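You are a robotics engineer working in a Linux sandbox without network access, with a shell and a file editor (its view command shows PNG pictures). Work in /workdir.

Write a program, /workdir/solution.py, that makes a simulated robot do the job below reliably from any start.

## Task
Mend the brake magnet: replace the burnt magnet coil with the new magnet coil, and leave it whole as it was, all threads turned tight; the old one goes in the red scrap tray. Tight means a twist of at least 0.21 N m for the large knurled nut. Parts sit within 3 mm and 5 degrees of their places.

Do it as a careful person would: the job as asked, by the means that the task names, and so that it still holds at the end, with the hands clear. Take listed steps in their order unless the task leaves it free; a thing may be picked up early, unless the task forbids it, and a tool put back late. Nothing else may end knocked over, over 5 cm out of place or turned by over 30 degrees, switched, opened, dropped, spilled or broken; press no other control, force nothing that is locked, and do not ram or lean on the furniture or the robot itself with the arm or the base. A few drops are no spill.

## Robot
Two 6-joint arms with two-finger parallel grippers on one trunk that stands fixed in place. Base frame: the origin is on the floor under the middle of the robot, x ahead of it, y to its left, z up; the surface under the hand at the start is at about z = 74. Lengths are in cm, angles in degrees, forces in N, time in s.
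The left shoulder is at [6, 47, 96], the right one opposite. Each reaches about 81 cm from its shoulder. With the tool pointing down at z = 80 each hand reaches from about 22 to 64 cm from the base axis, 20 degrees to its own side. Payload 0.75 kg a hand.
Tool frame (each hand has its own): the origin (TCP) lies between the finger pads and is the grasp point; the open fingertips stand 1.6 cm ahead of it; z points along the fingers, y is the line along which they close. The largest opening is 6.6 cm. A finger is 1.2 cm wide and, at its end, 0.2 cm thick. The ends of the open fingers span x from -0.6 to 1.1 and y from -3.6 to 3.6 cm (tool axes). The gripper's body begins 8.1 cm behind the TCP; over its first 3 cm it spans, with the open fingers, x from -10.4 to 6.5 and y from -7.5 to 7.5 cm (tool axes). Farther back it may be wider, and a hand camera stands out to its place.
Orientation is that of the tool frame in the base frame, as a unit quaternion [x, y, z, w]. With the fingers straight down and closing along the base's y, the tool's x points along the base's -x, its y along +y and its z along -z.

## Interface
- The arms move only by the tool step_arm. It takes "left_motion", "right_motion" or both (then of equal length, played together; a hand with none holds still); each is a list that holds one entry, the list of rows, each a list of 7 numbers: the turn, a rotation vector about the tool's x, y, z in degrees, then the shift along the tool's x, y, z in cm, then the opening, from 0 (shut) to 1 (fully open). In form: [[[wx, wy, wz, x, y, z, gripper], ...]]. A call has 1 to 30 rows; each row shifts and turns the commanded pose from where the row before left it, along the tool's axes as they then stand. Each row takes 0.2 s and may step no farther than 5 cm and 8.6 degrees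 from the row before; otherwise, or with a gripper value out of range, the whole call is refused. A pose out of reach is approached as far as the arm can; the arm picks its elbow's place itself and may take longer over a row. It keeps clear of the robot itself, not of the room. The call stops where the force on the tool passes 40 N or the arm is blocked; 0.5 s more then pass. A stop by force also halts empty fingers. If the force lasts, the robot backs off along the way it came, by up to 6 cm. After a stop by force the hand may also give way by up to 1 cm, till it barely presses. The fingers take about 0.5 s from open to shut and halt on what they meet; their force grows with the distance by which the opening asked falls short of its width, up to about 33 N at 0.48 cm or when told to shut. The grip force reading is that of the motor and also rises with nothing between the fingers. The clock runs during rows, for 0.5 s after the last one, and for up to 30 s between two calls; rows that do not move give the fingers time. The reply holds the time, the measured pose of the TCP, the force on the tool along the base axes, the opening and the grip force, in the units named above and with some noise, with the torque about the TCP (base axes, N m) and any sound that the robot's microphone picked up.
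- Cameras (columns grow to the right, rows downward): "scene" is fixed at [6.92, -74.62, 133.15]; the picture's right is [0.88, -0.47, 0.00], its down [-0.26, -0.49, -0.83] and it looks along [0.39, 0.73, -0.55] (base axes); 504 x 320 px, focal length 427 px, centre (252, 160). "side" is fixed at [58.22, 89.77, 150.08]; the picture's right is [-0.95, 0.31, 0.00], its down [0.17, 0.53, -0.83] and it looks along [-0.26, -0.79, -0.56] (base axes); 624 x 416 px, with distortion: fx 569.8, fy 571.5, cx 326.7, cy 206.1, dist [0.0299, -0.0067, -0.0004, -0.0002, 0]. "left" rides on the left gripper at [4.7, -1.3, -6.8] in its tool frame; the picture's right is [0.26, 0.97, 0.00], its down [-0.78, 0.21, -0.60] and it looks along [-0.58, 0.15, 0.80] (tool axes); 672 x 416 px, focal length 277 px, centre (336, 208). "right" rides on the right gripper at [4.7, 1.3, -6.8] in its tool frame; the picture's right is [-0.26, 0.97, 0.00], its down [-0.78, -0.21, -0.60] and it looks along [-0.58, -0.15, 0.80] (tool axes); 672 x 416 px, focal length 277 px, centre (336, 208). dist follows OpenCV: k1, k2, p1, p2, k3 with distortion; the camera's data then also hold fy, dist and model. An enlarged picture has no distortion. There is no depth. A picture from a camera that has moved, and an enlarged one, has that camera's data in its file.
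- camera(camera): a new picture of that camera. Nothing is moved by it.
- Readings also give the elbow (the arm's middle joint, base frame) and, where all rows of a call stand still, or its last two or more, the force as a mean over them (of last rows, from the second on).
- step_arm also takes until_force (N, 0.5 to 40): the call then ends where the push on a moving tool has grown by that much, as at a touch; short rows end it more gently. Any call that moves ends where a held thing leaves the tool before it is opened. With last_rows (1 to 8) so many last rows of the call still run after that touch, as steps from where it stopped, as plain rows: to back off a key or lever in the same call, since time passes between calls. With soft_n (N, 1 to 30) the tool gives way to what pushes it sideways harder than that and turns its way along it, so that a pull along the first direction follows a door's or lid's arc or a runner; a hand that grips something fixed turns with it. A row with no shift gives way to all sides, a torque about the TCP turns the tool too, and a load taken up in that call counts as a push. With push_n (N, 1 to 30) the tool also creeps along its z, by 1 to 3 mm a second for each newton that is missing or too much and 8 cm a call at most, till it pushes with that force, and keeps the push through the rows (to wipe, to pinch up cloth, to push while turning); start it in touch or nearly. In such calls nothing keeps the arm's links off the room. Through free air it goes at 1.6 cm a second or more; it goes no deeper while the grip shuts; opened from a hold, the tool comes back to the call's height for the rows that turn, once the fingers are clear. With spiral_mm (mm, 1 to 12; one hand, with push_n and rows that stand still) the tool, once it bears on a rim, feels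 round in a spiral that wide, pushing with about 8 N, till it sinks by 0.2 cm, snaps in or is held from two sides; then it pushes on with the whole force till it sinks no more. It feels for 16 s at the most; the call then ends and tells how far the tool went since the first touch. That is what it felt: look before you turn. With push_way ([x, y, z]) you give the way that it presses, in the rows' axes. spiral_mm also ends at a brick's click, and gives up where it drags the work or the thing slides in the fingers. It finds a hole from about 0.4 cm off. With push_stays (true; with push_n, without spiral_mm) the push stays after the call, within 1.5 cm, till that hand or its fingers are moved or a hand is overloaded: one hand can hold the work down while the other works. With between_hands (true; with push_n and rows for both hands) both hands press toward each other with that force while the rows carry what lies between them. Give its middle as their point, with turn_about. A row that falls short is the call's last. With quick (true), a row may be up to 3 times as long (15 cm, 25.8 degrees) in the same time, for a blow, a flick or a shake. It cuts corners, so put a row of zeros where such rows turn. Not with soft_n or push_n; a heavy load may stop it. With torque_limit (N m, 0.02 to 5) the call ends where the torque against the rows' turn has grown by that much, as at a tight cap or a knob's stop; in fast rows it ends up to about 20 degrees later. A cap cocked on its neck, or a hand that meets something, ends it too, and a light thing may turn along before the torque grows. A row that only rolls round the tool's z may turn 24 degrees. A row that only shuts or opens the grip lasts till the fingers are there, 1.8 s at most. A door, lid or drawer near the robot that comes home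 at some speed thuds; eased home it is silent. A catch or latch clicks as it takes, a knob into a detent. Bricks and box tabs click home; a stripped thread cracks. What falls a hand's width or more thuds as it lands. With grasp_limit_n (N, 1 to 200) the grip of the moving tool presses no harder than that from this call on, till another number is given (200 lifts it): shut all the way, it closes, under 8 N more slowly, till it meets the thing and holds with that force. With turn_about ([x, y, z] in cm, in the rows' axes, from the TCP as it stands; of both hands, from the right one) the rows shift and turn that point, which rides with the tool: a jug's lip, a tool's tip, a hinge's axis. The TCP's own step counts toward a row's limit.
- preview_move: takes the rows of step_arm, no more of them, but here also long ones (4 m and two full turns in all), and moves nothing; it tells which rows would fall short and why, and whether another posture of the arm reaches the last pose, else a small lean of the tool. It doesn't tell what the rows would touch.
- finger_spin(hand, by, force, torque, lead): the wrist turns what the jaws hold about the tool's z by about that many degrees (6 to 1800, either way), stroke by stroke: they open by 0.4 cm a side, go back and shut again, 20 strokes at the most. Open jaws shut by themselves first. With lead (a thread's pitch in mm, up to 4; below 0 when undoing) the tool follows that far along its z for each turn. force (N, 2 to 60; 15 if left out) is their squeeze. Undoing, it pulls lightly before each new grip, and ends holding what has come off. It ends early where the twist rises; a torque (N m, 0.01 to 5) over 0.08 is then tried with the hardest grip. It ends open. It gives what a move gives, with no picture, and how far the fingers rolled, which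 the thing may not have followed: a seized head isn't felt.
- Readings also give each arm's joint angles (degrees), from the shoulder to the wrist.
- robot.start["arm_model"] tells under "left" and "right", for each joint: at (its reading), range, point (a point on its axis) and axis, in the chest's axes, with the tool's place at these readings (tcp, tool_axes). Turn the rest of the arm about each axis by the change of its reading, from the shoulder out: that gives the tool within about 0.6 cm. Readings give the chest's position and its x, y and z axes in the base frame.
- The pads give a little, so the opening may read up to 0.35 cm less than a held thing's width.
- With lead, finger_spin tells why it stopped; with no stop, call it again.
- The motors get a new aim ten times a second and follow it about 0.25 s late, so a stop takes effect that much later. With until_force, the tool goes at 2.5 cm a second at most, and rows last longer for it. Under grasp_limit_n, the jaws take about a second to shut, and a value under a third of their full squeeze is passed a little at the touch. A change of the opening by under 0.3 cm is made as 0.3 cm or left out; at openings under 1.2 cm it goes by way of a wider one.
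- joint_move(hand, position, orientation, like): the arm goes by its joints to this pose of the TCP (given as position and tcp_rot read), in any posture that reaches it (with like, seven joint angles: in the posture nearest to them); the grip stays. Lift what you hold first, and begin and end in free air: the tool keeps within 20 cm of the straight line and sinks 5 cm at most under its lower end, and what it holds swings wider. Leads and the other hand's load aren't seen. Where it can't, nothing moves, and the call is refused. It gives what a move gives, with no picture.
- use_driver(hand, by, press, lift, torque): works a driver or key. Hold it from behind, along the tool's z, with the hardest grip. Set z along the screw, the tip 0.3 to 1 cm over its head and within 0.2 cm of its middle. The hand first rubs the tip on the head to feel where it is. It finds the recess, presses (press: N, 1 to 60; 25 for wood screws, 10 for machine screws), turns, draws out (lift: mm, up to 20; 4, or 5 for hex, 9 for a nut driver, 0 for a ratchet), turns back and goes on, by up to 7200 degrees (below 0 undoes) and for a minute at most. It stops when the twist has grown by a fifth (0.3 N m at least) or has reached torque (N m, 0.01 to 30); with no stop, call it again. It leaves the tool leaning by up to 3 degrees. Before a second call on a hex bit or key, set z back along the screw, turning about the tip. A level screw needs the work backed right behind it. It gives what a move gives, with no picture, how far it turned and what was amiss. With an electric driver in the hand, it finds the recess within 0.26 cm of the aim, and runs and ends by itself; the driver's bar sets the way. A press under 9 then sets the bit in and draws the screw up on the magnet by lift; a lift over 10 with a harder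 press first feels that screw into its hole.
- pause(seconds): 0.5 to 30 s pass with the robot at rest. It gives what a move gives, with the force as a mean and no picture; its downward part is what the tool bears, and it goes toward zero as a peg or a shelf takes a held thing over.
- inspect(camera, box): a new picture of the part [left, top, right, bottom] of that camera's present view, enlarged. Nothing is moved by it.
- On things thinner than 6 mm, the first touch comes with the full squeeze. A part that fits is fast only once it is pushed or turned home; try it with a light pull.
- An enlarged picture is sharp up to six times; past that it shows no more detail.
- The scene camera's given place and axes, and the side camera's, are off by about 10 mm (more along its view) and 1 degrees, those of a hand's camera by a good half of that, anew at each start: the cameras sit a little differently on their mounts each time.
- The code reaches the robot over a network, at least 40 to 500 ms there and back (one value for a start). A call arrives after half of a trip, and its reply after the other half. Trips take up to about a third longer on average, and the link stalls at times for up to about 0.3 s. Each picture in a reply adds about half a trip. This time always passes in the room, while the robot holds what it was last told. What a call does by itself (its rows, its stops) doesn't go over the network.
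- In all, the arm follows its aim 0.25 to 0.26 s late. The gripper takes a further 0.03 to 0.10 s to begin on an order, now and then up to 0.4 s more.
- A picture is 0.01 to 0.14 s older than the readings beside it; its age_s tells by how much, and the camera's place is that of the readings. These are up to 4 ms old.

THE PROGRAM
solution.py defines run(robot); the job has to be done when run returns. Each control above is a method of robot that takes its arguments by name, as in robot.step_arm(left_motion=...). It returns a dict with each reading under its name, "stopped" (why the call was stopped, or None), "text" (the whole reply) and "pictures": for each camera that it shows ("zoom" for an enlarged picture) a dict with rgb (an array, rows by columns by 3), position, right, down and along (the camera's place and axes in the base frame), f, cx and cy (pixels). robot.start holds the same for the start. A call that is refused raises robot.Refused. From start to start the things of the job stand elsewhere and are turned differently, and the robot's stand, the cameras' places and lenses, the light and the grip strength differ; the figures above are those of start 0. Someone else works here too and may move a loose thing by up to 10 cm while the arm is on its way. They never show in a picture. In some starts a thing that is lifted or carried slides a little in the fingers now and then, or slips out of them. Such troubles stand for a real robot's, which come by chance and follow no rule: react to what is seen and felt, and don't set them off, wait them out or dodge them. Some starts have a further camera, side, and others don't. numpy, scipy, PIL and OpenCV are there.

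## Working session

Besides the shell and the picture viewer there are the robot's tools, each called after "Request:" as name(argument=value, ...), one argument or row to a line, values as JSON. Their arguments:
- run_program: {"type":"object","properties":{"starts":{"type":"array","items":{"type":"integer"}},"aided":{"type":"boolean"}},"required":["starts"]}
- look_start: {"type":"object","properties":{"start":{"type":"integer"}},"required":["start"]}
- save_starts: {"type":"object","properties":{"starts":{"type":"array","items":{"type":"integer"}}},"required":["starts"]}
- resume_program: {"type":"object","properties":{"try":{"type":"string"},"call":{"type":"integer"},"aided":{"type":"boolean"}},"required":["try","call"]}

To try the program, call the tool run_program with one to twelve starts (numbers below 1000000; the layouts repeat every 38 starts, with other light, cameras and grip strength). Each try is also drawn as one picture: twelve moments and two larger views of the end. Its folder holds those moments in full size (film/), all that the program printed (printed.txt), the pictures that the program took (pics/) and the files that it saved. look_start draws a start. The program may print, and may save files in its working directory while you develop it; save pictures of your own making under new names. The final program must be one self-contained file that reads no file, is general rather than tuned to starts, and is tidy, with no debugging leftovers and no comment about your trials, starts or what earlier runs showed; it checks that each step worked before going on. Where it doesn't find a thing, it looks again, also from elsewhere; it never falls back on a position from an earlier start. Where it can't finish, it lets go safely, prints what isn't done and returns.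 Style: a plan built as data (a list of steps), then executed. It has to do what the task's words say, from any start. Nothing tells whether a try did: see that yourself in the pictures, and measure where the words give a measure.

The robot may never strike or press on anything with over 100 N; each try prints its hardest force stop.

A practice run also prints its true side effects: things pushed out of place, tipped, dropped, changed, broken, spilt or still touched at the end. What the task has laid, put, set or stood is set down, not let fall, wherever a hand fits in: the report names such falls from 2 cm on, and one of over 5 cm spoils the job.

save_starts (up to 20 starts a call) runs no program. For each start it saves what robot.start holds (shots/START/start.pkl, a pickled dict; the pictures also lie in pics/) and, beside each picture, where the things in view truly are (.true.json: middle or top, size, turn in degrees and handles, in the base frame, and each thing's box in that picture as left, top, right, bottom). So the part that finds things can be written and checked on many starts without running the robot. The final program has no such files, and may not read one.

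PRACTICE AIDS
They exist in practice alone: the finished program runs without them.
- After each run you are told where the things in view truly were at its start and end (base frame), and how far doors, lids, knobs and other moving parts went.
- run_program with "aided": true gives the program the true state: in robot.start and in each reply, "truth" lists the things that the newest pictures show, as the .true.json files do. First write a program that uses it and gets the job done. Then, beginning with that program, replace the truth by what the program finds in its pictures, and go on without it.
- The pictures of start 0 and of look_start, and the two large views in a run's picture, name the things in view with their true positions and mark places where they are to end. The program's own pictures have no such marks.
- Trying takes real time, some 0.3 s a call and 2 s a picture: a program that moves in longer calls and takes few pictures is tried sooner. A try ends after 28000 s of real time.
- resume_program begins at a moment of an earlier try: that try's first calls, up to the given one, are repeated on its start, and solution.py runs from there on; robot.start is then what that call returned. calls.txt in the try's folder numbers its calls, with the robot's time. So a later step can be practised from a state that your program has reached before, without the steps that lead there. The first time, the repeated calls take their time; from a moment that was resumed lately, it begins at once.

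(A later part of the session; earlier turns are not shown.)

```bash
cd /workdir; cat src/c_vision.py src/e_view.py
```

```text
# ---------------------------------------------------------------- fitting shapes to a picture

class Picture:
    """A pinhole picture. Poses of things are given in its camera's frame."""

    def __init__(self, data):
        self.rgb, self.f = np.asarray(data["rgb"]), data["f"]
        self.centre = np.array([data["cx"], data["cy"]]) - 0.5
        self.size = np.array(self.rgb.shape[1::-1])
        self.camera = axes_pose(data["position"], [data[k] for k in ("right", "down", "along")])
        self.covered = np.zeros(self.rgb.shape[:2], np.uint8)
        self.log = cv2.GaussianBlur(np.log(self.rgb.astype(np.float32) + 25), (0, 0), 0.9)
        self.edge_maps = {}

    def project(self, points):
        return points[..., :2] / np.maximum(points[..., 2:], 0.3) * self.f + self.centre

    def shows(self, pixels, margin=4):
        inside = ((pixels > margin) & (pixels < self.size - 1 - margin)).all(-1)
        column, row = np.clip(pixels, 0, self.size - 1).astype(int).T
        return inside & (self.covered[row, column] == 0)

    def cover(self, points):
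        hull = cv2.convexHull(self.project(points).round().astype(np.int32))
        cv2.fillConvexPoly(self.covered, hull, 1)

    def colours(self, pixels):
        """log(R/G), log(B/G) and log(G) at some pixels."""
        column, row = np.clip(pixels + 0.5, 0, self.size - 1).astype(int).T
        return np.log(np.exp(self.log[row, column]) - 20) @ np.array([[1, 0, 0], [-1, -1, 1], [0, 1, 0]])

    def edge_map(self, blur):
        """For eight directions, how surely (0 to 250) an edge that faces that way passes each pixel."""
        if not self.edge_maps:
            gx, gy = (weighted(cv2.Sobel(self.log, -1, i, 1 - i, scale=1 / 8)) for i in (1, 0))
            xx, xy, yy = (cv2.blur((a * b).sum(2), (3, 3)) for a, b in ((gx, gx), (gx, gy), (gy, gy)))
            maps = []
            for c, s in heading(np.arange(8) * np.pi / 8).T.tolist():
                across = np.sqrt(np.maximum(c * c * xx + 2 * c * s * xy + s * s * yy, 0))
                along = np.sqrt(np.maximum(xx + yy - across ** 2, 0))
                excess = np.maximum(across - 2 * along, 0)
                maps.append((250 * excess / (excess + 0.012) + 0.5).astype(np.uint8))
            self.edge_maps[0] = np.array(maps)
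        if blur not in self.edge_maps:
            self.edge_maps[blur] = np.array([cv2.GaussianBlur(m, (0, 0), blur) for m in self.edge_maps[0]])
        return self.edge_maps[blur]

    def nearest_edges(self, pixels, normals, reach):
        """Offset along each normal to the nearest clear edge, and how clear that edge is."""
        steps = np.arange(-reach - 1, reach + 2)
        profile = 0
        for shift in range(-2, 3):
            start = pixels + shift * normals[:, ::-1] * (-1, 1)
            grid = (start[:, None] + steps[:, None] * normals[:, None]).astype(np.float32)
            profile = profile + cv2.remap(self.log, grid, None, cv2.INTER_LINEAR,
                                          borderMode=cv2.BORDER_REPLICATE) / 5
        slope = norm(weighted((profile[:, 2:] - profile[:, :-2]) / 2), axis=2)
        before, at, after = slope[:, :-2], slope[:, 1:-1], slope[:, 2:]
        steps = steps[2:-2]
        merit = ((at >= before) & (at > after)) * np.minimum(at, 0.05) * np.exp(-1.4 * (steps / reach) ** 2)
        best = np.arange(len(pixels)), merit.argmax(1)
        fine = (before - after)[best] / np.minimum(2 * (before - 2 * at + after)[best], -1e-9)
        clarity = (merit[best] > 0) * np.clip((at[best] - 0.007) / 0.02, 0, 1)
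        return steps[best[1]] + np.clip(fine, -0.5, 0.5), clarity


def weighted(gradient):
    """Colour steps count for more than steps in brightness, which shadows make too."""
    return gradient - 0.42 * gradient.mean(-1, keepdims=True)


def visible_edges(picture, place, bodies, others=()):
    """Edge points in view: (points, pixels, normals).

    bodies are (shapes, pose) in the frame that place takes to the camera's; others are
    (shapes, pose) in the camera's frame and only hide things.
    """
    edges = []
    for shapes, at in bodies:
        eye = inv(place @ at)[:3, 3]
        own = np.vstack([curve for shape in shapes for curve in shape.outline(eye)])
        edges.append(np.c_[moved(at, own[:, :3]), own[:, 3:] @ at[:3, :3].T])
    points, ways = np.hsplit(np.vstack(edges), 2)
    seen = moved(place, points)
    pixels = picture.project(seen)
    along = picture.project(moved(place, points + 0.01 * ways)) - pixels
    length = norm(along, axis=1)
    keep = (seen[:, 2] > 1) & picture.shows(pixels) & (length * seen[:, 2] > 0.003 * picture.f)
    with np.errstate(all="ignore"):
        for shapes, at in [(shapes, place @ at) for shapes, at in bodies] + list(others):
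            start = moved(inv(at), seen)
            for shape in shapes:
                enter, leave = shape.span(start, inv(at)[:3, 3] - start)
                keep &= ~((enter < leave) & (leave > 0) & (enter < 1))
    return points[keep], pixels[keep], along[keep, ::-1] * (-1, 1) / length[keep, None]


class Fit:
    """Fits the pose place(x) of some bodies to a picture, x being normal with a given spread."""

    def __init__(self, picture, place, covariance, bodies, others=()):
        self.picture, self.place, self.bodies, self.others = picture, place, bodies, others
        self.root = np.linalg.cholesky(covariance)
        self.count = len(covariance)
        self.x, self.covariance = np.zeros(self.count), covariance
        self.match, self.points = 0.0, 0  # the share of the edges that were found, and how many were sought

    def linearise(self, z):
        points, pixels, normals = visible_edges(self.picture, self.place(self.root @ z), self.bodies, self.others)
        nudged = [self.picture.project(moved(self.place(self.root @ (z + step)), points))
                  for step in 1e-3 * np.eye(self.count)]
        return pixels, normals, np.stack([(p - pixels) / 1e-3 for p in nudged], -1)

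    def guesses(self, draws=900):
        """Rough fits, the best first, from an annealed random search: (score, z)."""
        pixels, normals, motion = self.linearise(np.zeros(self.count))
        self.points = len(pixels)
        if len(pixels) < 20:
            return []
        pixels, normals, motion = (a[::len(pixels) // 150 + 1] for a in (pixels, normals, motion))
        facing = np.round(np.arctan2(normals[:, 1], normals[:, 0]) * 8 / np.pi).astype(int) % 8
        flat = motion.reshape(-1, self.count)
        random = np.random.default_rng(0)
        z = random.normal(size=(10 * draws // 3, self.count))
        for blur in (5, 5, 2.5, 2.5, 1, 1):
            at = np.clip(pixels + (z @ flat.T).reshape(len(z), -1, 2) + 0.5, 0, self.picture.size - 1).astype(int)
            score = self.picture.edge_map(blur)[facing, at[..., 1], at[..., 0]].mean(1) - 0.5 * (z * z).sum(1)
            order = np.argsort(-score)[:draws // 30]
            best = list(zip(score[order], z[order]))
            spread = np.linalg.cholesky(inv(flat.T @ flat / len(pixels) / blur ** 2 + 4 * np.eye(self.count)))
            steps = 0.6 * random.normal(size=(draws, self.count)) @ spread.T
            z = np.vstack([z[order], np.repeat(z[order], 30, 0) + steps])
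        return best

    def refine(self, z):
        for reach in (6, 4, 3, 3):
            pixels, normals, motion = self.linearise(z)
            if len(pixels) < 20:
                return
            slope = np.einsum("nc,nck->nk", normals, motion)
            offset, clarity = self.picture.nearest_edges(pixels, normals, reach)
            step = np.zeros(self.count)
            for width in np.geomspace(reach / 2, 0.8, 5):
                weight = clarity / (1 + ((slope @ step - offset) / width) ** 2) ** 2 / 2
                information = slope.T @ (weight[:, None] * slope) + np.eye(self.count)
                step = np.linalg.solve(information, slope.T @ (weight * offset) - z)
            z = z + step
        match = np.mean(clarity * (abs(slope @ step - offset) < 0.9)) - 0.003 * max(0, z @ z - 20)
        if match > self.match:
            self.x, self.match, self.points = self.root @ z, match, len(pixels)
            self.covariance = self.root @ inv(information) @ self.root.T

    def sketch(self):
        """A quick and rough solution."""
        for score, z in self.guesses(120)[:1]:
            self.x, self.match = self.root @ z, score / 250
        return self

    def solve(self):
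        for _, z in self.guesses()[:30:15] + [(0, np.zeros(self.count))]:
            self.refine(z)
        return self


# ---------------------------------------------------------------- finding things on the bench

CELL = 0.5
GRID = np.stack(np.mgrid[8:80:CELL, -60:60:CELL], -1)
LEVELS = np.arange(0, 30, CELL, np.float32)
DECK = 10.0 * (GRID[..., 0] < 19.75)  # heights of the robot's own platform over the bench
SURE, LIKELY = 0.55, 0.4  # shares of a part's edges that must be found: anywhere, or where it is expected
ENOUGH_POINTS = 60  # along its edges, to tell whether a part is where it is expected


def mean_around(values, inner, outer):
    """For each cell of a map, the mean over a ring round it."""
    distance = np.hypot(*np.mgrid[-12:12.1:CELL, -12:12.1:CELL])
    ring = (distance >= inner) & (distance < outer)
    return cv2.filter2D(values.astype(float), -1, ring / max(ring.sum(), 1))


class View:
    """A hand camera's picture, with the arm's posture at the time."""

    def __init__(self, arm, picture):
        self.arm, self.picture, self.joints = arm, picture, arm.joints
        self.hiding = [(arm.held.shapes, inv(arm.mount) @ arm.hold)] if arm.held else []
        if arm.bench_colour is None:
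            pixels, shown = self.level(0)
            colours = picture.colours(pixels[shown & (abs(GRID - (40, 0)) < (14, 45)).all(-1).ravel()])
            blueness = colours[:, 1] - colours[:, 0]
            arm.bench_colour = np.median(colours[blueness > np.percentile(blueness, 90) - 0.15], 0)

    def camera(self, change=0):
        return self.arm.forward(self.joints + self.arm.offsets + change) @ self.arm.mount

    def along(self, point, z, change=0):
        """Where the line of sight to a point is at the height z, were the arm's offsets changed."""
        camera = self.camera(change)
        way = camera[:3, :3] @ moved(inv(self.camera()), point)
        return camera[:3, 3] + way * (z - camera[2, 3]) / way[2]

    def level(self, height):
        """The pixels of the grid's cells at a height over the bench, and which of them are in view."""
        cells = GRID.reshape(-1, 2)
        points = moved(inv(self.camera()), np.c_[cells, np.full(len(cells), BENCH_Z + height)])
        pixels = self.picture.project(points)
        return pixels, self.picture.shows(pixels) & (points[:, 2] > 1)

    def likeness(self, pixels, colour):
        off = (self.picture.colours(pixels) - self.arm.bench_colour - colour[0]) / colour[1]
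        return np.exp(-(off ** 2).sum(1) / 2)

    def from_above(self, colour, height=0.0):
        """A map of where a colour shows, were it at that height."""
        pixels, shown = self.level(height)
        return (shown * self.likeness(pixels, colour)).reshape(GRID.shape[:2])

    def leads(self, part, lift, weight=1.0):
        """Points where the part's top, or a patch of its side's colour, seems to show: (score, point)."""
        (_, top, top_colour), (*_, side_colour) = part.rings[0], part.rings[-1]
        found = []
        for colour, height, bore in ((top_colour, top, 0.3 * part.round), (side_colour, part.middle[2], 0)):
            likeness = self.from_above(colour, lift + height)
            hole, face, around = (mean_around(likeness, *np.multiply(ring, part.size))
                                  for ring in ((0, bore), (1.4 * bore, 0.85), (1.15, 1.55)))
            score = face * (1 - 0.9 * hole) * (1 - 0.7 * around) * weight
            peaks = (score == ndimage.maximum_filter(score, int(3 * part.size / CELL))) & (score > 0.08)
            found += [(s, self.along((*place, BENCH_Z + lift + height), BENCH_Z + lift + part.middle[2]))
                      for s, place in zip(score[peaks], GRID[peaks])]
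        return [(score, point) for score, point in found
                if not any(better > score and norm(point - other) < part.size for better, other in found)]

    def fit_placed(self, stack, near, spread, loose=False, others=(), tied=False, method=Fit.solve):
        """Fits parts that stand on each other near a pose, and the arm's offsets with them.

        stack lists (part, height). spread is that of the place and of the yaw, and with loose that of the
        height and the tilt too. A tied pose was read from about here, so it follows the offsets.
        """
        def where(x):
            centre = self.along(middle, middle[2] + x[8], x[:6] * tied) + (x[6], x[7], 0)
            return pose(centre, x[9:]) @ pose(-middle) @ near

        top, lift = stack[-1]
        middle = moved(near, np.add(top.middle, (0, 0, lift)))
        (shift, turn), (rise, tilt) = spread, spread if loose else (0.04, 0.05 * DEG)
        covariance = np.diag(np.r_[[0.06 * DEG] * 3, [0.15 * DEG] * 3, shift, shift, rise, tilt, tilt, turn] ** 2)
        covariance[:6, :6] += self.arm.offsets_covariance
        others = self.hiding + [(part.shapes, inv(self.camera()) @ at) for part, at in others]
        fit = method(Fit(self.picture, lambda x: inv(self.camera(x[:6])) @ where(x), covariance,
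                         [(part.shapes, pose((0, 0, height))) for part, height in stack], others))
        fit.pose, fit.loose = where(fit.x * np.r_[[1] * 8, [loose] * 3, 1]), loose
        return fit

    def fit_near(self, part, near, pivot, spread):
        """Fits a part near a pose in the camera's frame; spread is along and about the axes of the pivot."""
        fit = Fit(self.picture, lambda x: pivot @ pose(x[:3], x[3:]) @ inv(pivot) @ near,
                  np.diag(np.square(spread)), [(part.shapes, np.eye(4))]).solve()
        fit.pose = fit.place(fit.x)
        return self.judged(fit, part)

    def judged(self, fit, part, strict=False):
        """Gives a fit its merit: the share of edges found, if enough are in view and the colours agree."""
        place = fit.place(fit.x)
        hiding = [(shapes, place @ at) for shapes, at in fit.bodies] + list(fit.others)
        colours, coloured = {ring[2] for ring in part.rings}, []
        for colour in colours:
            rings = [rim(radius, z) for radius, z, own in part.rings if own == colour]
            pixels = visible_edges(self.picture, place, [(rings, np.eye(4))], hiding)[1]
            if len(pixels) > 12:
                coloured.append(np.percentile(self.likeness(pixels, colour), 70) > 0.12)
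        if strict and len(pixels := visible_edges(self.picture, place, fit.bodies[:1], hiding)[1]):
            inside = 0.75 * pixels + 0.25 * pixels.mean(0)
            coloured.append(np.median(np.max([self.likeness(inside, colour) for colour in colours], 0)) > 0.2)
        enough, agree = (45 * part.size, all) if strict else (ENOUGH_POINTS, any)
        fit.merit = fit.match * min(1, fit.points / enough) * agree(coloured or [True])
        return fit

    def search(self, stack, point, lies, others, possible):
        """The best possible fit of a stack of parts in line with a point, lying at some (height, tilt, roll)."""
        def fitted(starts, method, par):
            """Fits from some starts (pose, loose), by how far they beat a par, the best first."""
            fits = []
            for near, loose in starts:
                fit = self.fit_placed(stack, near, (0.6 + 0.2 * top.size, 10 * DEG), loose, others, True, method)
                fits.append(self.judged(fit, base, strict=True))
            return sorted(fits, key=lambda fit: (par + 0.06 * fit.loose - fit.merit) * fit.points)

        (base, _), (top, lift) = stack[0], stack[-1]
        starts = []
        for height, tilt, roll in lies:
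            for yaw in range(0, 1 if base.round and tilt % 180 == 0 else 360, 30):
                near = upright(0, 0, BENCH_Z + height, yaw * DEG) @ base.resting(tilt, roll)
                middle = moved(near, np.add(top.middle, (0, 0, lift)))
                starts.append((pose(self.along(point, middle[2]) - middle) @ near, height > 0))
        starts = [start for start in starts if possible(*start)]
        if len(lies) > 1:
            sketches = fitted(starts, Fit.sketch, 0)
            starts = [(fit.pose, loose) for loose in (False, True)
                      for fit in [fit for fit in sketches if fit.loose == loose][:8]]
        return next((fit for fit in fitted(starts, Fit.solve, 0.5) if possible(fit.pose, fit.loose)), None)

    def adopt(self, fit):
        """Takes over the arm's offsets from a fit of placed parts; returns their pose."""
        self.arm.offsets, self.arm.offsets_covariance = self.arm.offsets + fit.x[:6], fit.covariance[:6, :6]
        return fit.pose


def relief(things):
    """A map of the heights over the bench of some things, given as (part, pose)."""
    above = np.c_[GRID.reshape(-1, 2), np.full(GRID.size // 2, BENCH_Z + 30)]
    heights = np.zeros(len(above))
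    for part, at in things:
        start = moved(inv(at), above)
        way = np.tile(np.array([1e-4, 2e-4, -1]) @ at[:3, :3], (len(start), 1))
        for shape in part.shapes:
            with np.errstate(all="ignore"):
                enter, leave = shape.span(start, way)
            top = np.where(enter < leave, 30 - enter, 0)
            if part is TRAY:
                top[(abs(start[:, :2]) < shape.high[:2] - 0.8).all(1)] = TRAY_FLOOR
            heights = np.maximum(heights, top)
    return heights.reshape(GRID.shape[:2])


def bare_top(views):
    """A map of where the bench's top shows."""
    bare = np.max([view.from_above(BARE) for view in views], 0) > 0.3
    patches, _ = ndimage.label(ndimage.binary_opening(ndimage.binary_closing(bare), iterations=2))
    sizes = np.bincount(patches.ravel())
    return (patches > 0) & (sizes[patches] > sizes[1:].max(initial=0) / 5)


class Bench:
    """What room there is on the bench, from views that show its bare top."""

    def __init__(self, views, known):
        bare = bare_top(views)
        top = np.zeros(bare.shape, np.uint8)
        cv2.fillConvexPoly(top, cv2.convexHull(cv2.findNonZero(bare.astype(np.uint8))), 1)
        self.inset = ndimage.distance_transform_edt(np.pad(top, 1), CELL)[1:-1, 1:-1]
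        self.open = bare | (ndimage.distance_transform_edt(relief(known) == 0, CELL) < 2.5)
        # Whatever else hides the top is taken to rise steeply from its outline.
        depth = ndimage.distance_transform_edt(~self.open, CELL)
        self.clutter = (2 + 2.7 * depth) * (~self.open & (self.inset > 2))
        self.chart(known)

    def chart(self, known):
        """Maps the heights, and the distance from anything in the space over the bench."""
        self.heights = np.max([DECK, self.clutter, relief(known)], 0)
        flat = np.array([CELL * cv2.distanceTransform(np.uint8(level >= self.heights), cv2.DIST_L2, 0).clip(max=99)
                         for level in LEVELS]) ** 2
        self.gaps = np.sqrt(np.dstack([(flat + (LEVELS[:, None, None] - level) ** 2).min(0) for level in LEVELS]))

    def cramp(self, tools, opening):
        """How much the open hand lacks of a fair gap to things, at some tool poses."""
        lack = 0
        for points, least, fair in ((both_sides(FINGER, opening), 0.1, 1.5), (both_sides(PALM), 1.2, 4)):
            points = points.reshape(-1, 3) @ tools[:, :3, :3].transpose(0, 2, 1) + tools[:, None, :3, 3]
            cells = ((points - (*GRID[0, 0], BENCH_Z)) / CELL).T
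            gap = ndimage.map_coordinates(self.gaps, cells, order=1, mode="nearest").min(0)
            over = (CELL * cells[2] - ndimage.map_coordinates(self.heights, cells[:2], order=0, mode="nearest")).min(0)
            lack = lack + 3 * np.maximum(fair - gap, 0) + (over < least) * (20 + 20 * np.minimum(least - over, 3))
        return lack

    def way_out(self, point):
        """The heading that leads from a point to the most room at its height."""
        room = ndimage.distance_transform_edt((BENCH_Z + self.heights < point[2]) & (self.inset > 3), CELL)
        ways = heading(np.array(ANY_TURN) * DEG)
        cells = ((point[:2] - GRID[0, 0])[:, None, None] + ways[..., None] * np.arange(1, 8)) / CELL
        return ways[:, np.sqrt(ndimage.map_coordinates(room, cells, order=1)).sum(1).argmax()]

    def free_spot(self, arms, near):
        """A roomy place on the bench within reach of some arms; the middle is kept for handing over."""
        gap = (self.gaps - 0.4 * LEVELS)[..., LEVELS <= 10].min(-1)
        score = np.minimum(gap, 9) + np.minimum(gap, 4) + 0.4 * np.minimum(self.inset, 9)
        score -= 0.05 * norm(GRID - near, axis=-1) + (len(arms) == 1) * np.interp(abs(GRID[..., 1]), (8, 18), (4, 0))
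        for arm in arms:
            distance = norm(GRID - arm.shoulder[:2], axis=-1)
            score -= np.interp(distance, (0, 30, 56, 60, 63, 163), (30, 0, 0, 1, 4.5, 400))
            score -= sum(5 * (norm(GRID - tool[:2, 3], axis=-1) < 5) for tool in arm.missed)
        usable = (gap > 3.5) & (self.inset > 5.5)
        if not usable.any():
            raise Trouble("there is no free place on the bench")
        return upright(*GRID[usable][score[usable].argmax()], BENCH_Z)
```

```bash
cd /workdir; cat src/d_arm.py src/f_scene.py
```

```text
# ---------------------------------------------------------------- one arm with its camera

JOINTS = [0, 1, 3, 4, 5, 6]  # the third reading is not a joint of this arm
OFFSET_SPREAD = np.array([0.8, 0.7, 1.0, 2.5, 2.5, 2.5]) * DEG  # of true joint angles about the readings
LEAST_ELBOW = 35 * DEG  # a straighter arm follows badly, and reads its friction as a great force
WRIST = (0, 0, -20)  # in the tool frame
STRAIGHT = Rotation.from_euler("y", np.pi / 2)  # the tool in the forearm's frame, with the wrist at rest
EASY_REACH = 57.5  # from the shoulder to the wrist
EASY_BURDEN, MOST_BURDEN = 1150, 1180  # N cm that the shoulder lifts with ease, and at all
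MOST_TWIST = 155 * DEG
BARRED = 100  # the effort that stands for a pose that can't be taken
STILL = (0,) * 6
TRAVEL_Z = BENCH_Z + 17  # with the TCP this high, whatever it holds passes over the magnet


class Lead:
    """A Kalman filter that learns how far the command must lead the soft joints.

    Its state is the drift of the command (turn, shift), each joint's sag and each joint's friction.
    """
    DRIFT = np.r_[[0.5 * DEG] * 3, [0.3] * 3]
    GIVE = 0.0022 * DEG  # of a joint, for each N cm of load

    def __init__(self):
        self.state = np.r_[[0] * 6, 0, -0.7, -0.1, 0, 0, 0, 0.15, 0.85, 0.33, 0.12, 0.18, 0.1] * DEG
        spread = np.r_[0.1, 0.4, 0.3, 0.2, 0.2, 0.2, 0.1, 0.2, 0.1, 0.1, 0.1, 0.1] * DEG
        self.covariance = np.diag(np.r_[self.DRIFT, spread] ** 2)

    def predict(self, chain, way, weight):
        """The lead at a posture that the joints reach going the given ways."""
        tool, axes, pivots = chain
        self.spread = inv(np.c_[axes, np.cross(axes, (40, 0, 90) - pivots)].T)
        self.terms, self.way = np.c_[self.spread, np.eye(6), np.diag(way)], way
        return self.terms @ self.state + self.GIVE * weight * np.cross(axes, tool[:3, 3] - pivots)[:, 2]

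    def correct(self, miss):
        """Learns from how far the joints fell short with the lead last predicted."""
        self.covariance += np.diag(np.r_[0.1 * self.DRIFT, [0.04 * DEG] * 6, [0] * 6] ** 2)
        noise = self.spread @ np.diag(0.3 * self.DRIFT) ** 2 @ self.spread.T
        noise += np.diag(np.where(self.way == 0, 10 * DEG, 0.14 * DEG) ** 2)
        gain = self.covariance @ self.terms.T @ inv(self.terms @ self.covariance @ self.terms.T + noise)
        self.state += gain @ np.clip(miss, -2.5 * DEG, 2.5 * DEG)
        self.covariance -= gain @ self.terms @ self.covariance

    def restart(self):
        self.state[:6] = 0
        self.covariance[:6, :6] += np.diag(self.DRIFT ** 2)


class Arm:
    def __init__(self, robot, name, both):
        self.robot, self.name, self.both = robot, name, both
        start, model = robot.start, robot.start["arm_model"][name]
        chest = axes_pose(start["chest position"], start["chest axes"])
        self.zero = np.array(model["at"])[JOINTS] * DEG
        self.pivots = moved(chest, np.array(model["point"])[JOINTS])
        axes = np.array(model["axis"])[JOINTS] @ chest[:3, :3].T
        self.axes = axes / norm(axes, axis=1, keepdims=True)
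        self.screws = np.array([np.r_[np.c_[np.cross(np.eye(3), axis), np.cross(pivot, axis)], np.zeros((1, 4))]
                                for axis, pivot in zip(self.axes, self.pivots)])
        self.zero_tool = chest @ axes_pose(model["tcp"], model["tool_axes"])
        self.shoulder = self.pivots[1]
        self.upper, self.fore = norm(np.diff(self.pivots[[1, 2, 4]], axis=0), axis=1)
        self.side = np.sign(self.shoulder[1])
        self.offsets, self.offsets_covariance = np.zeros(6), np.diag(OFFSET_SPREAD ** 2)
        self.lead = Lead()
        self.grip = 1.0
        self.held = self.pinch = self.hold = None  # a part, how it is gripped, and its pose in the tool frame
        self.missed = []  # tool poses at which it has failed to take the part in hand
        self.bench_colour = None
        self.read(start)
        self.command = self.forward(self.joints)
        self.first_picture = Picture(start["pictures"][name])
        self.mount = self.find_mount(self.first_picture)  # the camera in the tool frame

    # ------------------------------------------------------------ kinematics

    def links(self, joints):
        """How far each link has moved from where the arm's model has it."""
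        angles = (joints - self.zero)[:, None, None]
        turns = np.eye(4) + np.sin(angles) * self.screws + (1 - np.cos(angles)) * (self.screws @ self.screws)
        return list(accumulate(turns, np.matmul))

    def forward(self, joints):
        return self.links(joints)[-1] @ self.zero_tool

    def chain(self, joints):
        """The tool's pose, and the joints' axes and pivots."""
        links = np.array(self.links(joints))
        axes, pivots = (np.einsum("nij,nj->ni", links[:, :3, :3], own) for own in (self.axes, self.pivots))
        return links[-1] @ self.zero_tool, axes, pivots + links[:, :3, 3]

    def shortfall(self, goal, joints, lever, point=(0, 0, 0)):
        """The way left to a goal and its Jacobian, a turn counting as a shift at the end of a lever."""
        m, axes, pivots = self.chain(joints)
        return (np.r_[lever * turn_of(goal @ inv(m)), moved(goal, point) - moved(m, point)],
                np.c_[lever * axes, np.cross(axes, moved(m, point) - pivots)].T)

    def inverse(self, goal, joints):
        """The readings at which the tool is truly at the goal; where a joint gives out, it leans to get there."""
        least = np.full(6, -np.inf)
        least[1:3] = (joints[1], LEAST_ELBOW - 10 * DEG) if self.stalled else (-np.inf, LEAST_ELBOW)
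        for _ in range(60):
            error, jacobian = self.shortfall(goal, joints + self.offsets, 4, self.point)
            step = lsq_linear(np.r_[jacobian, 0.2 * np.eye(6)], np.r_[error, STILL], (least - joints, np.inf), "bvls").x
            joints = joints + step * min(1, 0.3 / (abs(step).max() + 1e-12))
            if abs(step).max() < 1e-5:
                break
        return joints

    def posture(self, tools):
        """The wrist's distance from the shoulder at some tool poses, and the angles that lead to the hand.

        These are the forearm's bearing and slope, and the wrist's roll, bend and twist.
        """
        reach = tools[..., :3, 3] + tools[..., :3, :3] @ WRIST - self.shoulder
        (x, y, z), stretch = reach.T, norm(reach, axis=-1)
        slope = np.arccos(np.minimum((self.fore ** 2 + stretch ** 2 - self.upper ** 2) / (2 * self.fore * stretch), 1))
        forearm = np.stack([np.arctan2(y, x), slope - np.arcsin(z / stretch)], -1)
        wrist = Rotation.from_euler("ZY", forearm).inv() * Rotation.from_matrix(tools[..., :3, :3]) * STRAIGHT.inv()
        return stretch, np.concatenate([forearm, wrist.as_euler("XYX")], -1)

    def burden(self, tools, weight):
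        """The moment that the shoulder bears at some tool poses, from the arm and a weight in the hand."""
        hand, wrist = (norm(tools[..., :2, :] @ (*point, 1) - self.shoulder[:2], axis=-1)
                       for point in ((0, 0, 0), WRIST))
        elbow = wrist - self.fore * np.cos(self.posture(tools)[1][..., 1])
        return 8.7 * (elbow + wrist) + (3.1 + weight) * hand

    def strain(self, tools, rise, weight):
        """How ill some tool poses suit the arm, which has to lift a weight from them too."""
        stretch, angles = self.posture(tools)
        roll, bend, twist = abs(angles.T[2:])
        stretch = np.maximum(stretch, self.posture(lifted(tools, rise))[0])
        lean = np.arccos(np.clip(-tools[:, 2, 2], -1, 1))
        barred = (roll > 75 * DEG) | (bend < 25 * DEG) | (bend > 120 * DEG) | (twist > MOST_TWIST)
        return (1.5 * np.maximum(stretch - EASY_REACH, 0) ** 2 + (lean / (12 * DEG)) ** 1.5 + twist / (60 * DEG)
                + (np.maximum(self.burden(tools, weight) - EASY_BURDEN, 0) / 12) ** 2 + BARRED * barred)

    def bearing(self, place):
        x, y = place[:2] - self.shoulder[:2]
        return np.arctan2(y, x)

    @property
    def twist(self):
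        """How far the hand is rolled from facing away from the shoulder."""
        return self.posture(self.tool)[1][-1]

    def read(self, reply):
        """Takes the joint readings, which are rounded, and betters them by the tool's pose."""
        measured = pose(reply[self.name + "_position"], Rotation.from_quat(reply[self.name + "_tcp_rot"]).as_matrix())
        joints = np.array(reply[self.name + "_joint angles"])[JOINTS] * DEG
        error, jacobian = self.shortfall(measured, joints, 10)
        self.joints = joints + np.linalg.solve(jacobian.T @ jacobian + 10 * np.eye(6), jacobian.T @ error)
        self.opening = reply[self.name + "_gripper_width"]
        force = reply[self.name + "_force"]
        self.pull = max(-force[2], norm(force) / 2)  # a stretched arm reads much of a pull as a level force
        self.torque = -measured[:3, 2] @ reply[self.name + "_ft_torque"]  # against tightening

    @property
    def tool(self):
        """Where the tool truly is, as far as the pictures have told."""
        return self.forward(self.joints + self.offsets)

    @property
    def point(self):
        """The point of the tool that is steered: the underside of what it holds, else between the pads."""
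        return self.hold[:3, 3] if self.held else (0, 0, 1)

    @property
    def loaded(self):
        """Whether what it took is still between the fingers."""
        return bool(self.held) and self.opening > self.pinch.width / 2

    @property
    def stalled(self):
        """Whether it holds a load so far out that the shoulder can't rise."""
        return bool(self.held) and self.burden(self.tool, self.held.weight) > MOST_BURDEN

    def grips(self, pinch):
        return self.grip == 0 and abs(self.opening - pinch.width) < 0.6

    # ------------------------------------------------------------ motion

    def play(self, rows, **options):
        """Runs rows at the present grip; tells whether a torque limit ended them. Any other stop is a trouble."""
        rows = [[*map(float, row), self.grip] for row in rows]
        for first in range(0, len(rows), 30):
            reply = self.robot.step_arm(**{self.name + "_motion": [rows[first:first + 30]]}, **options)
            self.read(reply)
            if reply["stopped"]:
                for arm in self.both:
                    arm.restart(reply)
                if "torque grew" in reply["stopped"]:
                    return True
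                raise Trouble(reply["stopped"].split(";")[0])
        if "out of reach" in reply["text"]:
            self.restart(reply)
        return False

    def restart(self, reply):
        """A stop makes the measured pose the commanded one."""
        self.read(reply)
        self.command = self.forward(self.joints)
        self.lead.restart()

    def go(self, *goals, pace=2.5, learn=True, press=0.0):
        """Moves straight through true poses, bearing down by press; learn tells that nothing is touched."""
        rows, wanted, weight = [], self.joints, (self.held.weight if self.held else 0) - press
        for goal in goals:
            before, wanted = wanted, self.inverse(goal, wanted)
            way = np.sign(wanted - before) * (abs(wanted - before) > 0.03 * DEG)
            ordered = wanted + self.lead.predict(self.chain(wanted), way, weight)
            step, self.command = inv(self.command) @ self.forward(ordered), self.forward(ordered)
            turn, shift = turn_of(step), step[:3, 3]
            straightening = min(before[2], 60 * DEG) - wanted[2]
            count = int(max(norm(shift) / pace, norm(turn) / (8 * DEG), straightening / (4 * DEG))) + 1
            rows += [np.r_[turn / DEG, moved(pose(turn=-turn * k / count), shift)] / count for k in range(count)]
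        self.play(rows + [STILL])
        if learn:
            self.lead.correct(wanted - self.joints)

    def settle(self, goal, within, slack=0.1, tries=6):
        """Corrects until the tool is near its goal, with some more slack in height; returns the miss."""
        best = self.forward(self.inverse(goal, self.joints) + self.offsets)
        for _ in range(tries):
            miss = moved(self.tool, self.point) - moved(best, self.point)
            askew = norm(turn_of(best @ inv(self.tool))) > 0.5 * DEG + within / 10
            if norm(miss[:2]) < within and abs(miss[2]) < within + slack and not askew:
                break
            self.go(goal)
        return moved(self.tool, self.point) - moved(goal, self.point)

    def draw_in(self):
        """Frees a stalled shoulder: the elbow raises the load and the wrist swings it inward."""
        self.go(lifted(self.tool, max(0, TRAVEL_Z - 1 - self.tool[2, 3])), pace=1.5, learn=False)
        inward = (EASY_BURDEN - self.burden(self.tool, self.held.weight)) / 7 * heading(self.bearing(self.tool[:, 3]))
        self.go(pose((*inward, 1)) @ self.tool, pace=1.5, learn=False)

    def beside(self, tool):
        """The tool moved to the nearer side, and back as far as it leans, to see past what it holds."""
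        back = pose((*-6 * tool[:2, 2], 2))
        return min((back @ tool @ pose((0, aside, 0)) for aside in (-6, 6)),
                   key=lambda m: norm(m[:3, 3] - self.shoulder))

    def travel(self, goal):
        """Up, across and down, turning the hand the way round that its wrist allows."""
        if self.stalled:
            self.draw_in()
        start = self.tool
        up, over = (lifted(m, max(0, TRAVEL_Z - m[2, 3])) for m in (start, goal))
        angles = self.posture(np.array([up, over]))[1].mean(0)
        turn = Rotation.from_euler("ZY", angles[:2]) * Rotation.from_euler("XYX", angles[2:]) * STRAIGHT
        middle = pose((up[:3, 3] + over[:3, 3]) / 2, turn.as_matrix())
        way = [middle, over, goal] if goal[2, 3] < TRAVEL_Z else [middle, goal]
        self.grip = 0.0 if self.held else 1.0
        self.go(*([up] + way if start[2, 3] < TRAVEL_Z else way), pace=3.5)

    def set_opening(self, width):
        self.grip = min(1.0, width / FULL_OPENING)
        self.play([STILL] * 2)

    def roll(self, angle, opening, rise=0.0, pace=23 * DEG, **options):
        """Sets the opening, backs off by rise and turns the tool about its own axis; a positive angle tightens."""
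        rows = [STILL] * 2 * (self.grip != opening / FULL_OPENING) + [(0, 0, 0, 0, 0, -rise)] * (rise > 0)
        self.grip, self.command = opening / FULL_OPENING, self.command @ pose((0, 0, -rise), (0, 0, angle))
        count = int(abs(angle) / pace) + 1
        return self.play(rows + [(0, 0, angle / count / DEG, 0, 0, 0)] * count, **options)

    # ------------------------------------------------------------ sight

    def find_mount(self, picture):
        """Finds how the camera sits on the hand from the outlines of the fingers."""
        fingers = [(finger_edges(self.opening), np.eye(4))]
        spread = np.diag(np.r_[[0.45] * 3, [0.5 * DEG] * 3] ** 2)
        given = inv(self.tool) @ picture.camera
        fits = [Fit(picture, lambda x, ahead=ahead: inv(given @ pose(x[:3] + (0, 0, ahead), x[3:])),
                    spread, fingers).solve() for ahead in np.linspace(-2.4, 2.4, 9)]
        best = max(fits, key=lambda fit: fit.match)
        return inv(best.place(best.x))

    def doubt_offsets(self):
        self.offsets_covariance = self.offsets_covariance + np.diag(OFFSET_SPREAD ** 2) / 2

    def look(self, around=None):
        """A picture from the hand; enlarged on the given points of the base frame, if any."""
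        if around is None:
            data = self.robot.camera(camera=self.name)["pictures"][self.name]
        else:
            size = self.first_picture.size
            pixels = self.first_picture.project(moved(inv(self.tool @ self.mount), around))
            low, high = np.clip([pixels.min(0) - 15, pixels.max(0) + 15], 0, size)
            half = np.clip(((high - low) / size).max(), 0.4, 1) * size / 2
            middle = np.clip((low + high) / 2, half, size - half)
            box = np.r_[middle - half, middle + half].round().astype(int).tolist()
            data = self.robot.inspect(camera=self.name, box=box)["pictures"]["zoom"]
        picture = Picture(data)
        for finger in both_sides(FINGER_IN_VIEW, self.opening):
            picture.cover(moved(inv(self.mount), finger))
        return View(self, picture)



# ---------------------------------------------------------------- what is where

BENCH = "bench"
LOOKOUTS = [(27, 34, 106, 0, 0), (32, 9, 108, 0, 3), (33, 20, 107, -80, 0), (38, 22, 107, 0, 8), (42, 2, 108, 0, 0),
            (36, 40, 106, 0, 5), (32, 30, 106, 45, 0)]  # the left hand's x, y, z, yaw and lean
FARTHEST = 70  # from a shoulder to a thing that can be worked on


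class Scene:
    """Keeps track of the things, by looking with the hands."""

    def __init__(self, robot):
        self.arms = []
        self.arms += [Arm(robot, name, self.arms) for name in ("left", "right")]
        self.arms.sort(key=lambda arm: arm.side * arm.tool[1, 3])
        self.active = self.bench = None
        self.seated = {part: part.seat for part in (BURNT_COIL, PLATE, NUT)}  # heights on the stud, from below
        self.at = {}  # poses of the other things
        self.strays = {}  # parts that don't stand on the bench, and whether their height is uncertain
        self.sides = cycle((0, 100, -100))  # each search begins from another side than the last one ended

    def base_of(self, part):
        return FRAME if part in self.seated else part

    def stack(self, base):
        return [(base, 0.0)] + (list(self.seated.items()) if base is FRAME else [])

    def pose_of(self, part):
        return lifted(self.at[FRAME], self.seated[part]) if part in self.seated else self.at[part]

    def known(self, *without):
        return [(part, lifted(at, height)) for base, at in self.at.items() for part, height in self.stack(base)
                if part not in without]

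    def in_front(self, thing):
        """The things that may hide some of a thing."""
        return [] if thing is FRAME else self.known(thing, TRAY)

    def forget(self, part):
        for table in (self.seated, self.at, self.strays):
            table.pop(part, None)

    def lookout(self, arm, index):
        x, y, z, yaw, lean = LOOKOUTS[index]
        return tool_pose((x, y * arm.side, z), yaw * arm.side * DEG, lean * DEG)

    def use(self, arm):
        """Clears the other arm out of the way."""
        if self.active not in (None, arm):
            self.withdraw()
        self.active = arm

    def withdraw(self):
        rest = self.lookout(self.active, 0)
        if norm(self.active.tool[:3, 3] - rest[:3, 3]) > 4:
            self.active.travel(rest)

    def confirm(self, view, thing, spread, tied=False):
        """Refines a thing's pose; tells whether it is where it is expected, or None where too little of it shows."""
        fit = view.fit_placed(self.stack(thing), self.at[thing], spread, self.strays.get(thing, False),
                              self.in_front(thing), tied)
        if view.judged(fit, thing).merit > LIKELY:
            self.at[thing] = view.adopt(fit)
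            return True
        return None if fit.points < ENOUGH_POINTS else False

    def spot(self, view, thing, point, anyhow=False):
        """Tells whether the view shows a thing in line with a point, and notes how it lies."""
        def possible(at, propped):
            """A thing lies over the open bench, and not in mid-air as its picture on a leaflet would seem to."""
            distance = norm(GRID - moved(at, thing.middle)[:2], axis=-1)
            support = heights[distance < thing.size + 1.2].max(initial=0)
            in_the_open = not self.bench or self.bench.open[distance < 1.2].any()
            lowest = thing.points(at)[:, 2].min() - BENCH_Z
            return bool(in_the_open and -0.8 < lowest < support + 1.2 and (support > 0 or not propped))

        heights, lies = relief(self.known(thing)), [(0, 0, 0)]
        if anyhow:
            lies = [(height, *rest) for height in (0, 2, 7.5) for rest in thing.rests]
            lies += [(height, *lean) for height in (0.3, 6.5) for lean in thing.leans]
        fit = view.search(self.stack(thing), point, lies, self.in_front(thing), possible)
        twins = [at for part, at in self.known(thing) if part.shapes is thing.shapes]
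        if not fit or fit.merit < SURE or any(norm(moved(at - fit.pose, thing.middle)) < 3 for at in twins):
            return False
        self.forget(thing)
        self.at[thing] = view.adopt(fit)
        if fit.loose or tilt_of(fit.pose) > DEG:
            on_frame = inv(self.at[FRAME]) @ fit.pose
            askew = max(tilt_of(on_frame), 0 if thing.round else abs(yaw_of(on_frame)))
            if norm(on_frame[:2, 3]) < 0.45 and askew < 8 * DEG:
                self.forget(thing)
                self.seated[thing] = np.clip(on_frame[2, 3], thing.seat, STUD_TOP)
            else:
                self.strays[thing] = fit.loose
        return True

    def leads(self, views, thing, weight):
        """The likeliest points for a thing in some views: (view, point)."""
        weight = weight * np.any([norm(GRID - arm.shoulder[:2], axis=-1) < FARTHEST for arm in self.arms], 0)
        leads = [(score, view, point) for view in views for score, point in view.leads(*self.stack(thing)[-1], weight)]
        return [lead[1:] for lead in sorted(leads, key=lambda lead: -lead[0])[:3]]

    def spot_in(self, views, thing, weight):
        return any(self.spot(view, thing, point) for view, point in self.leads(views, thing, weight))

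    def vantages(self, near):
        """Where to look from: three sides of a place, then all over the bench."""
        arm = self.active
        for turn in islice(self.sides, 3):
            yaw = arm.bearing(near) + turn * DEG
            yield arm, tool_pose((*(near - 4 * heading(yaw)), BENCH_Z + 21), yaw)
        for arm in sorted(self.arms, key=lambda other: other is not arm):
            for index in range(len(LOOKOUTS)):
                yield arm, self.lookout(arm, index)

    def find(self, thing, near):
        """Looks for a thing from one place after another, and closely at whatever might be it."""
        top = self.stack(thing)[-1][0]
        weight = np.interp(norm(GRID - near, axis=-1), (10, 30), (1, 0.5))
        if self.bench:
            weight[self.bench.clutter > 0] *= 0.3
        for arm, tool in self.vantages(near):
            self.use(arm)
            arm.travel(tool)
            points = [point for _, point in self.leads([arm.look()], thing, weight)]
            if FRAME in self.at and thing is not TRAY:
                points.insert(1, moved(self.at[FRAME], np.add(top.middle, (0, 0, top.seat))))
            for point in points:
                view = arm.look(point + (thing.size + 2) * np.r_[np.eye(3), -np.eye(3)])
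                if self.spot(view, thing, point, anyhow=bool(thing.pinches)):
                    return
        raise Missing(f"the {thing.name} is nowhere to be seen")

    def survey(self):
        """Looks over the bench with both hands, calibrating them on the things of the job."""
        def amid_bare_top(thing):
            return np.clip(4 * mean_around(bare_top(views), thing.size + 1.5, thing.size + 4.5) - 0.6, 0, 1)

        views = []
        for indices, arm in product(([0], [1, 2]), self.arms):
            self.use(arm)
            for index in indices:
                arm.travel(self.lookout(arm, index))
                views.append(arm.look())
        near = self.active.tool[:2, 3]
        if self.spot_in(views, FRAME, amid_bare_top(FRAME)):
            near = self.at[FRAME][:2, 3]
            for view in views:
                self.spot_in([view], FRAME, norm(GRID - near, axis=-1) < 10)
        self.use(min(self.arms, key=lambda arm: norm(arm.shoulder[:2] - near)))
        for thing in (FRAME, TRAY, NEW_COIL):
            if thing is FRAME or not self.spot_in(views, thing, amid_bare_top(thing)):
                self.find(thing, near)
            for view in views[::-1]:
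                self.confirm(view, thing, (0.7, 3 * DEG))
        self.bench = Bench(views, self.known())

    def approach(self, arm, thing, tool):
        """Backs off from a tool pose at a thing and looks; tells whether it is still there, else finds it anew."""
        self.use(arm)
        backed_off = half_leaning(tool) @ pose((1.5, 0, min(-4, tool[2, 3] - BENCH_Z - 15)))
        arm.travel(arm.beside(tool) if arm.held and thing is FRAME else backed_off)
        view = arm.look()
        self.check_hold(view)
        if self.confirm(view, thing, (1.0, 3 * DEG)):
            return True
        if thing in (FRAME, TRAY):
            arm.doubt_offsets()
        self.find(thing, self.at[thing][:2, 3])
        return False

    def sight(self, arm, thing, again=False):
        """A close look at a thing under the hand, and at what the hand holds; looking again only refines."""
        around = [thing.points(self.at[thing])] + ([arm.held.points(arm.tool @ arm.hold)] if arm.held else [])
        view = arm.look(np.vstack(around))
        self.check_hold(view)
        if self.confirm(view, thing, (0.15, DEG) if again else (0.2, 1.5 * DEG), tied=again) is False:
            raise Trouble(f"the {thing.name} is not where it was")
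        return view

    def check_hold(self, view):
        """Measures how the held part sits in the fingers, in which it may have slid or swung."""
        arm, part = view.arm, view.arm.held
        if not part:
            return
        self.check_grip(arm)
        pad = pose(arm.pinch.pad)
        pivot, spread = inv(arm.mount) @ pad, np.array([0.2, 0.05, 0.2, 0.6 * DEG, 2.5 * DEG, 0.6 * DEG])
        fits = [view.fit_near(part, pivot @ pose(turn=(0, swing * DEG, 0)) @ inv(pad) @ arm.hold, pivot, slack * spread)
                for slack, swing in ((1, 0), (3, 0), (3, -20), (3, 20), (3, -40), (3, 40))]
        fit = max(fits, key=lambda fit: fit.merit + 0.07 * (fit is fits[0]))
        if fit.merit < LIKELY:
            raise Trouble(f"the {part.name} sits badly in the fingers")
        arm.hold, view.hiding = arm.mount @ fit.pose, [(part.shapes, fit.pose)]

    def look_at_hold(self, arm):
        """Measures the hold afresh, as far as the picture allows."""
        with suppress(Trouble):
            self.check_hold(arm.look(arm.held.points(arm.tool @ arm.hold)))
        self.check_grip(arm)

    def check_grip(self, arm):
        if not arm.loaded:
            raise Trouble(f"the {arm.held.name} is not in the fingers")

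    def check_seat(self, arm, part):
        view = self.sight(arm, FRAME)
        near = inv(view.camera()) @ self.pose_of(part)
        fit = view.fit_near(part, near, near, [0.08, 0.08, 0.4, 3 * DEG, 3 * DEG, 2 * DEG])
        if fit.merit < LIKELY or norm(fit.x[:3]) > 0.3 or norm(fit.x[3:]) > 5 * DEG:
            raise Trouble(f"the {part.name} does not sit right")
```

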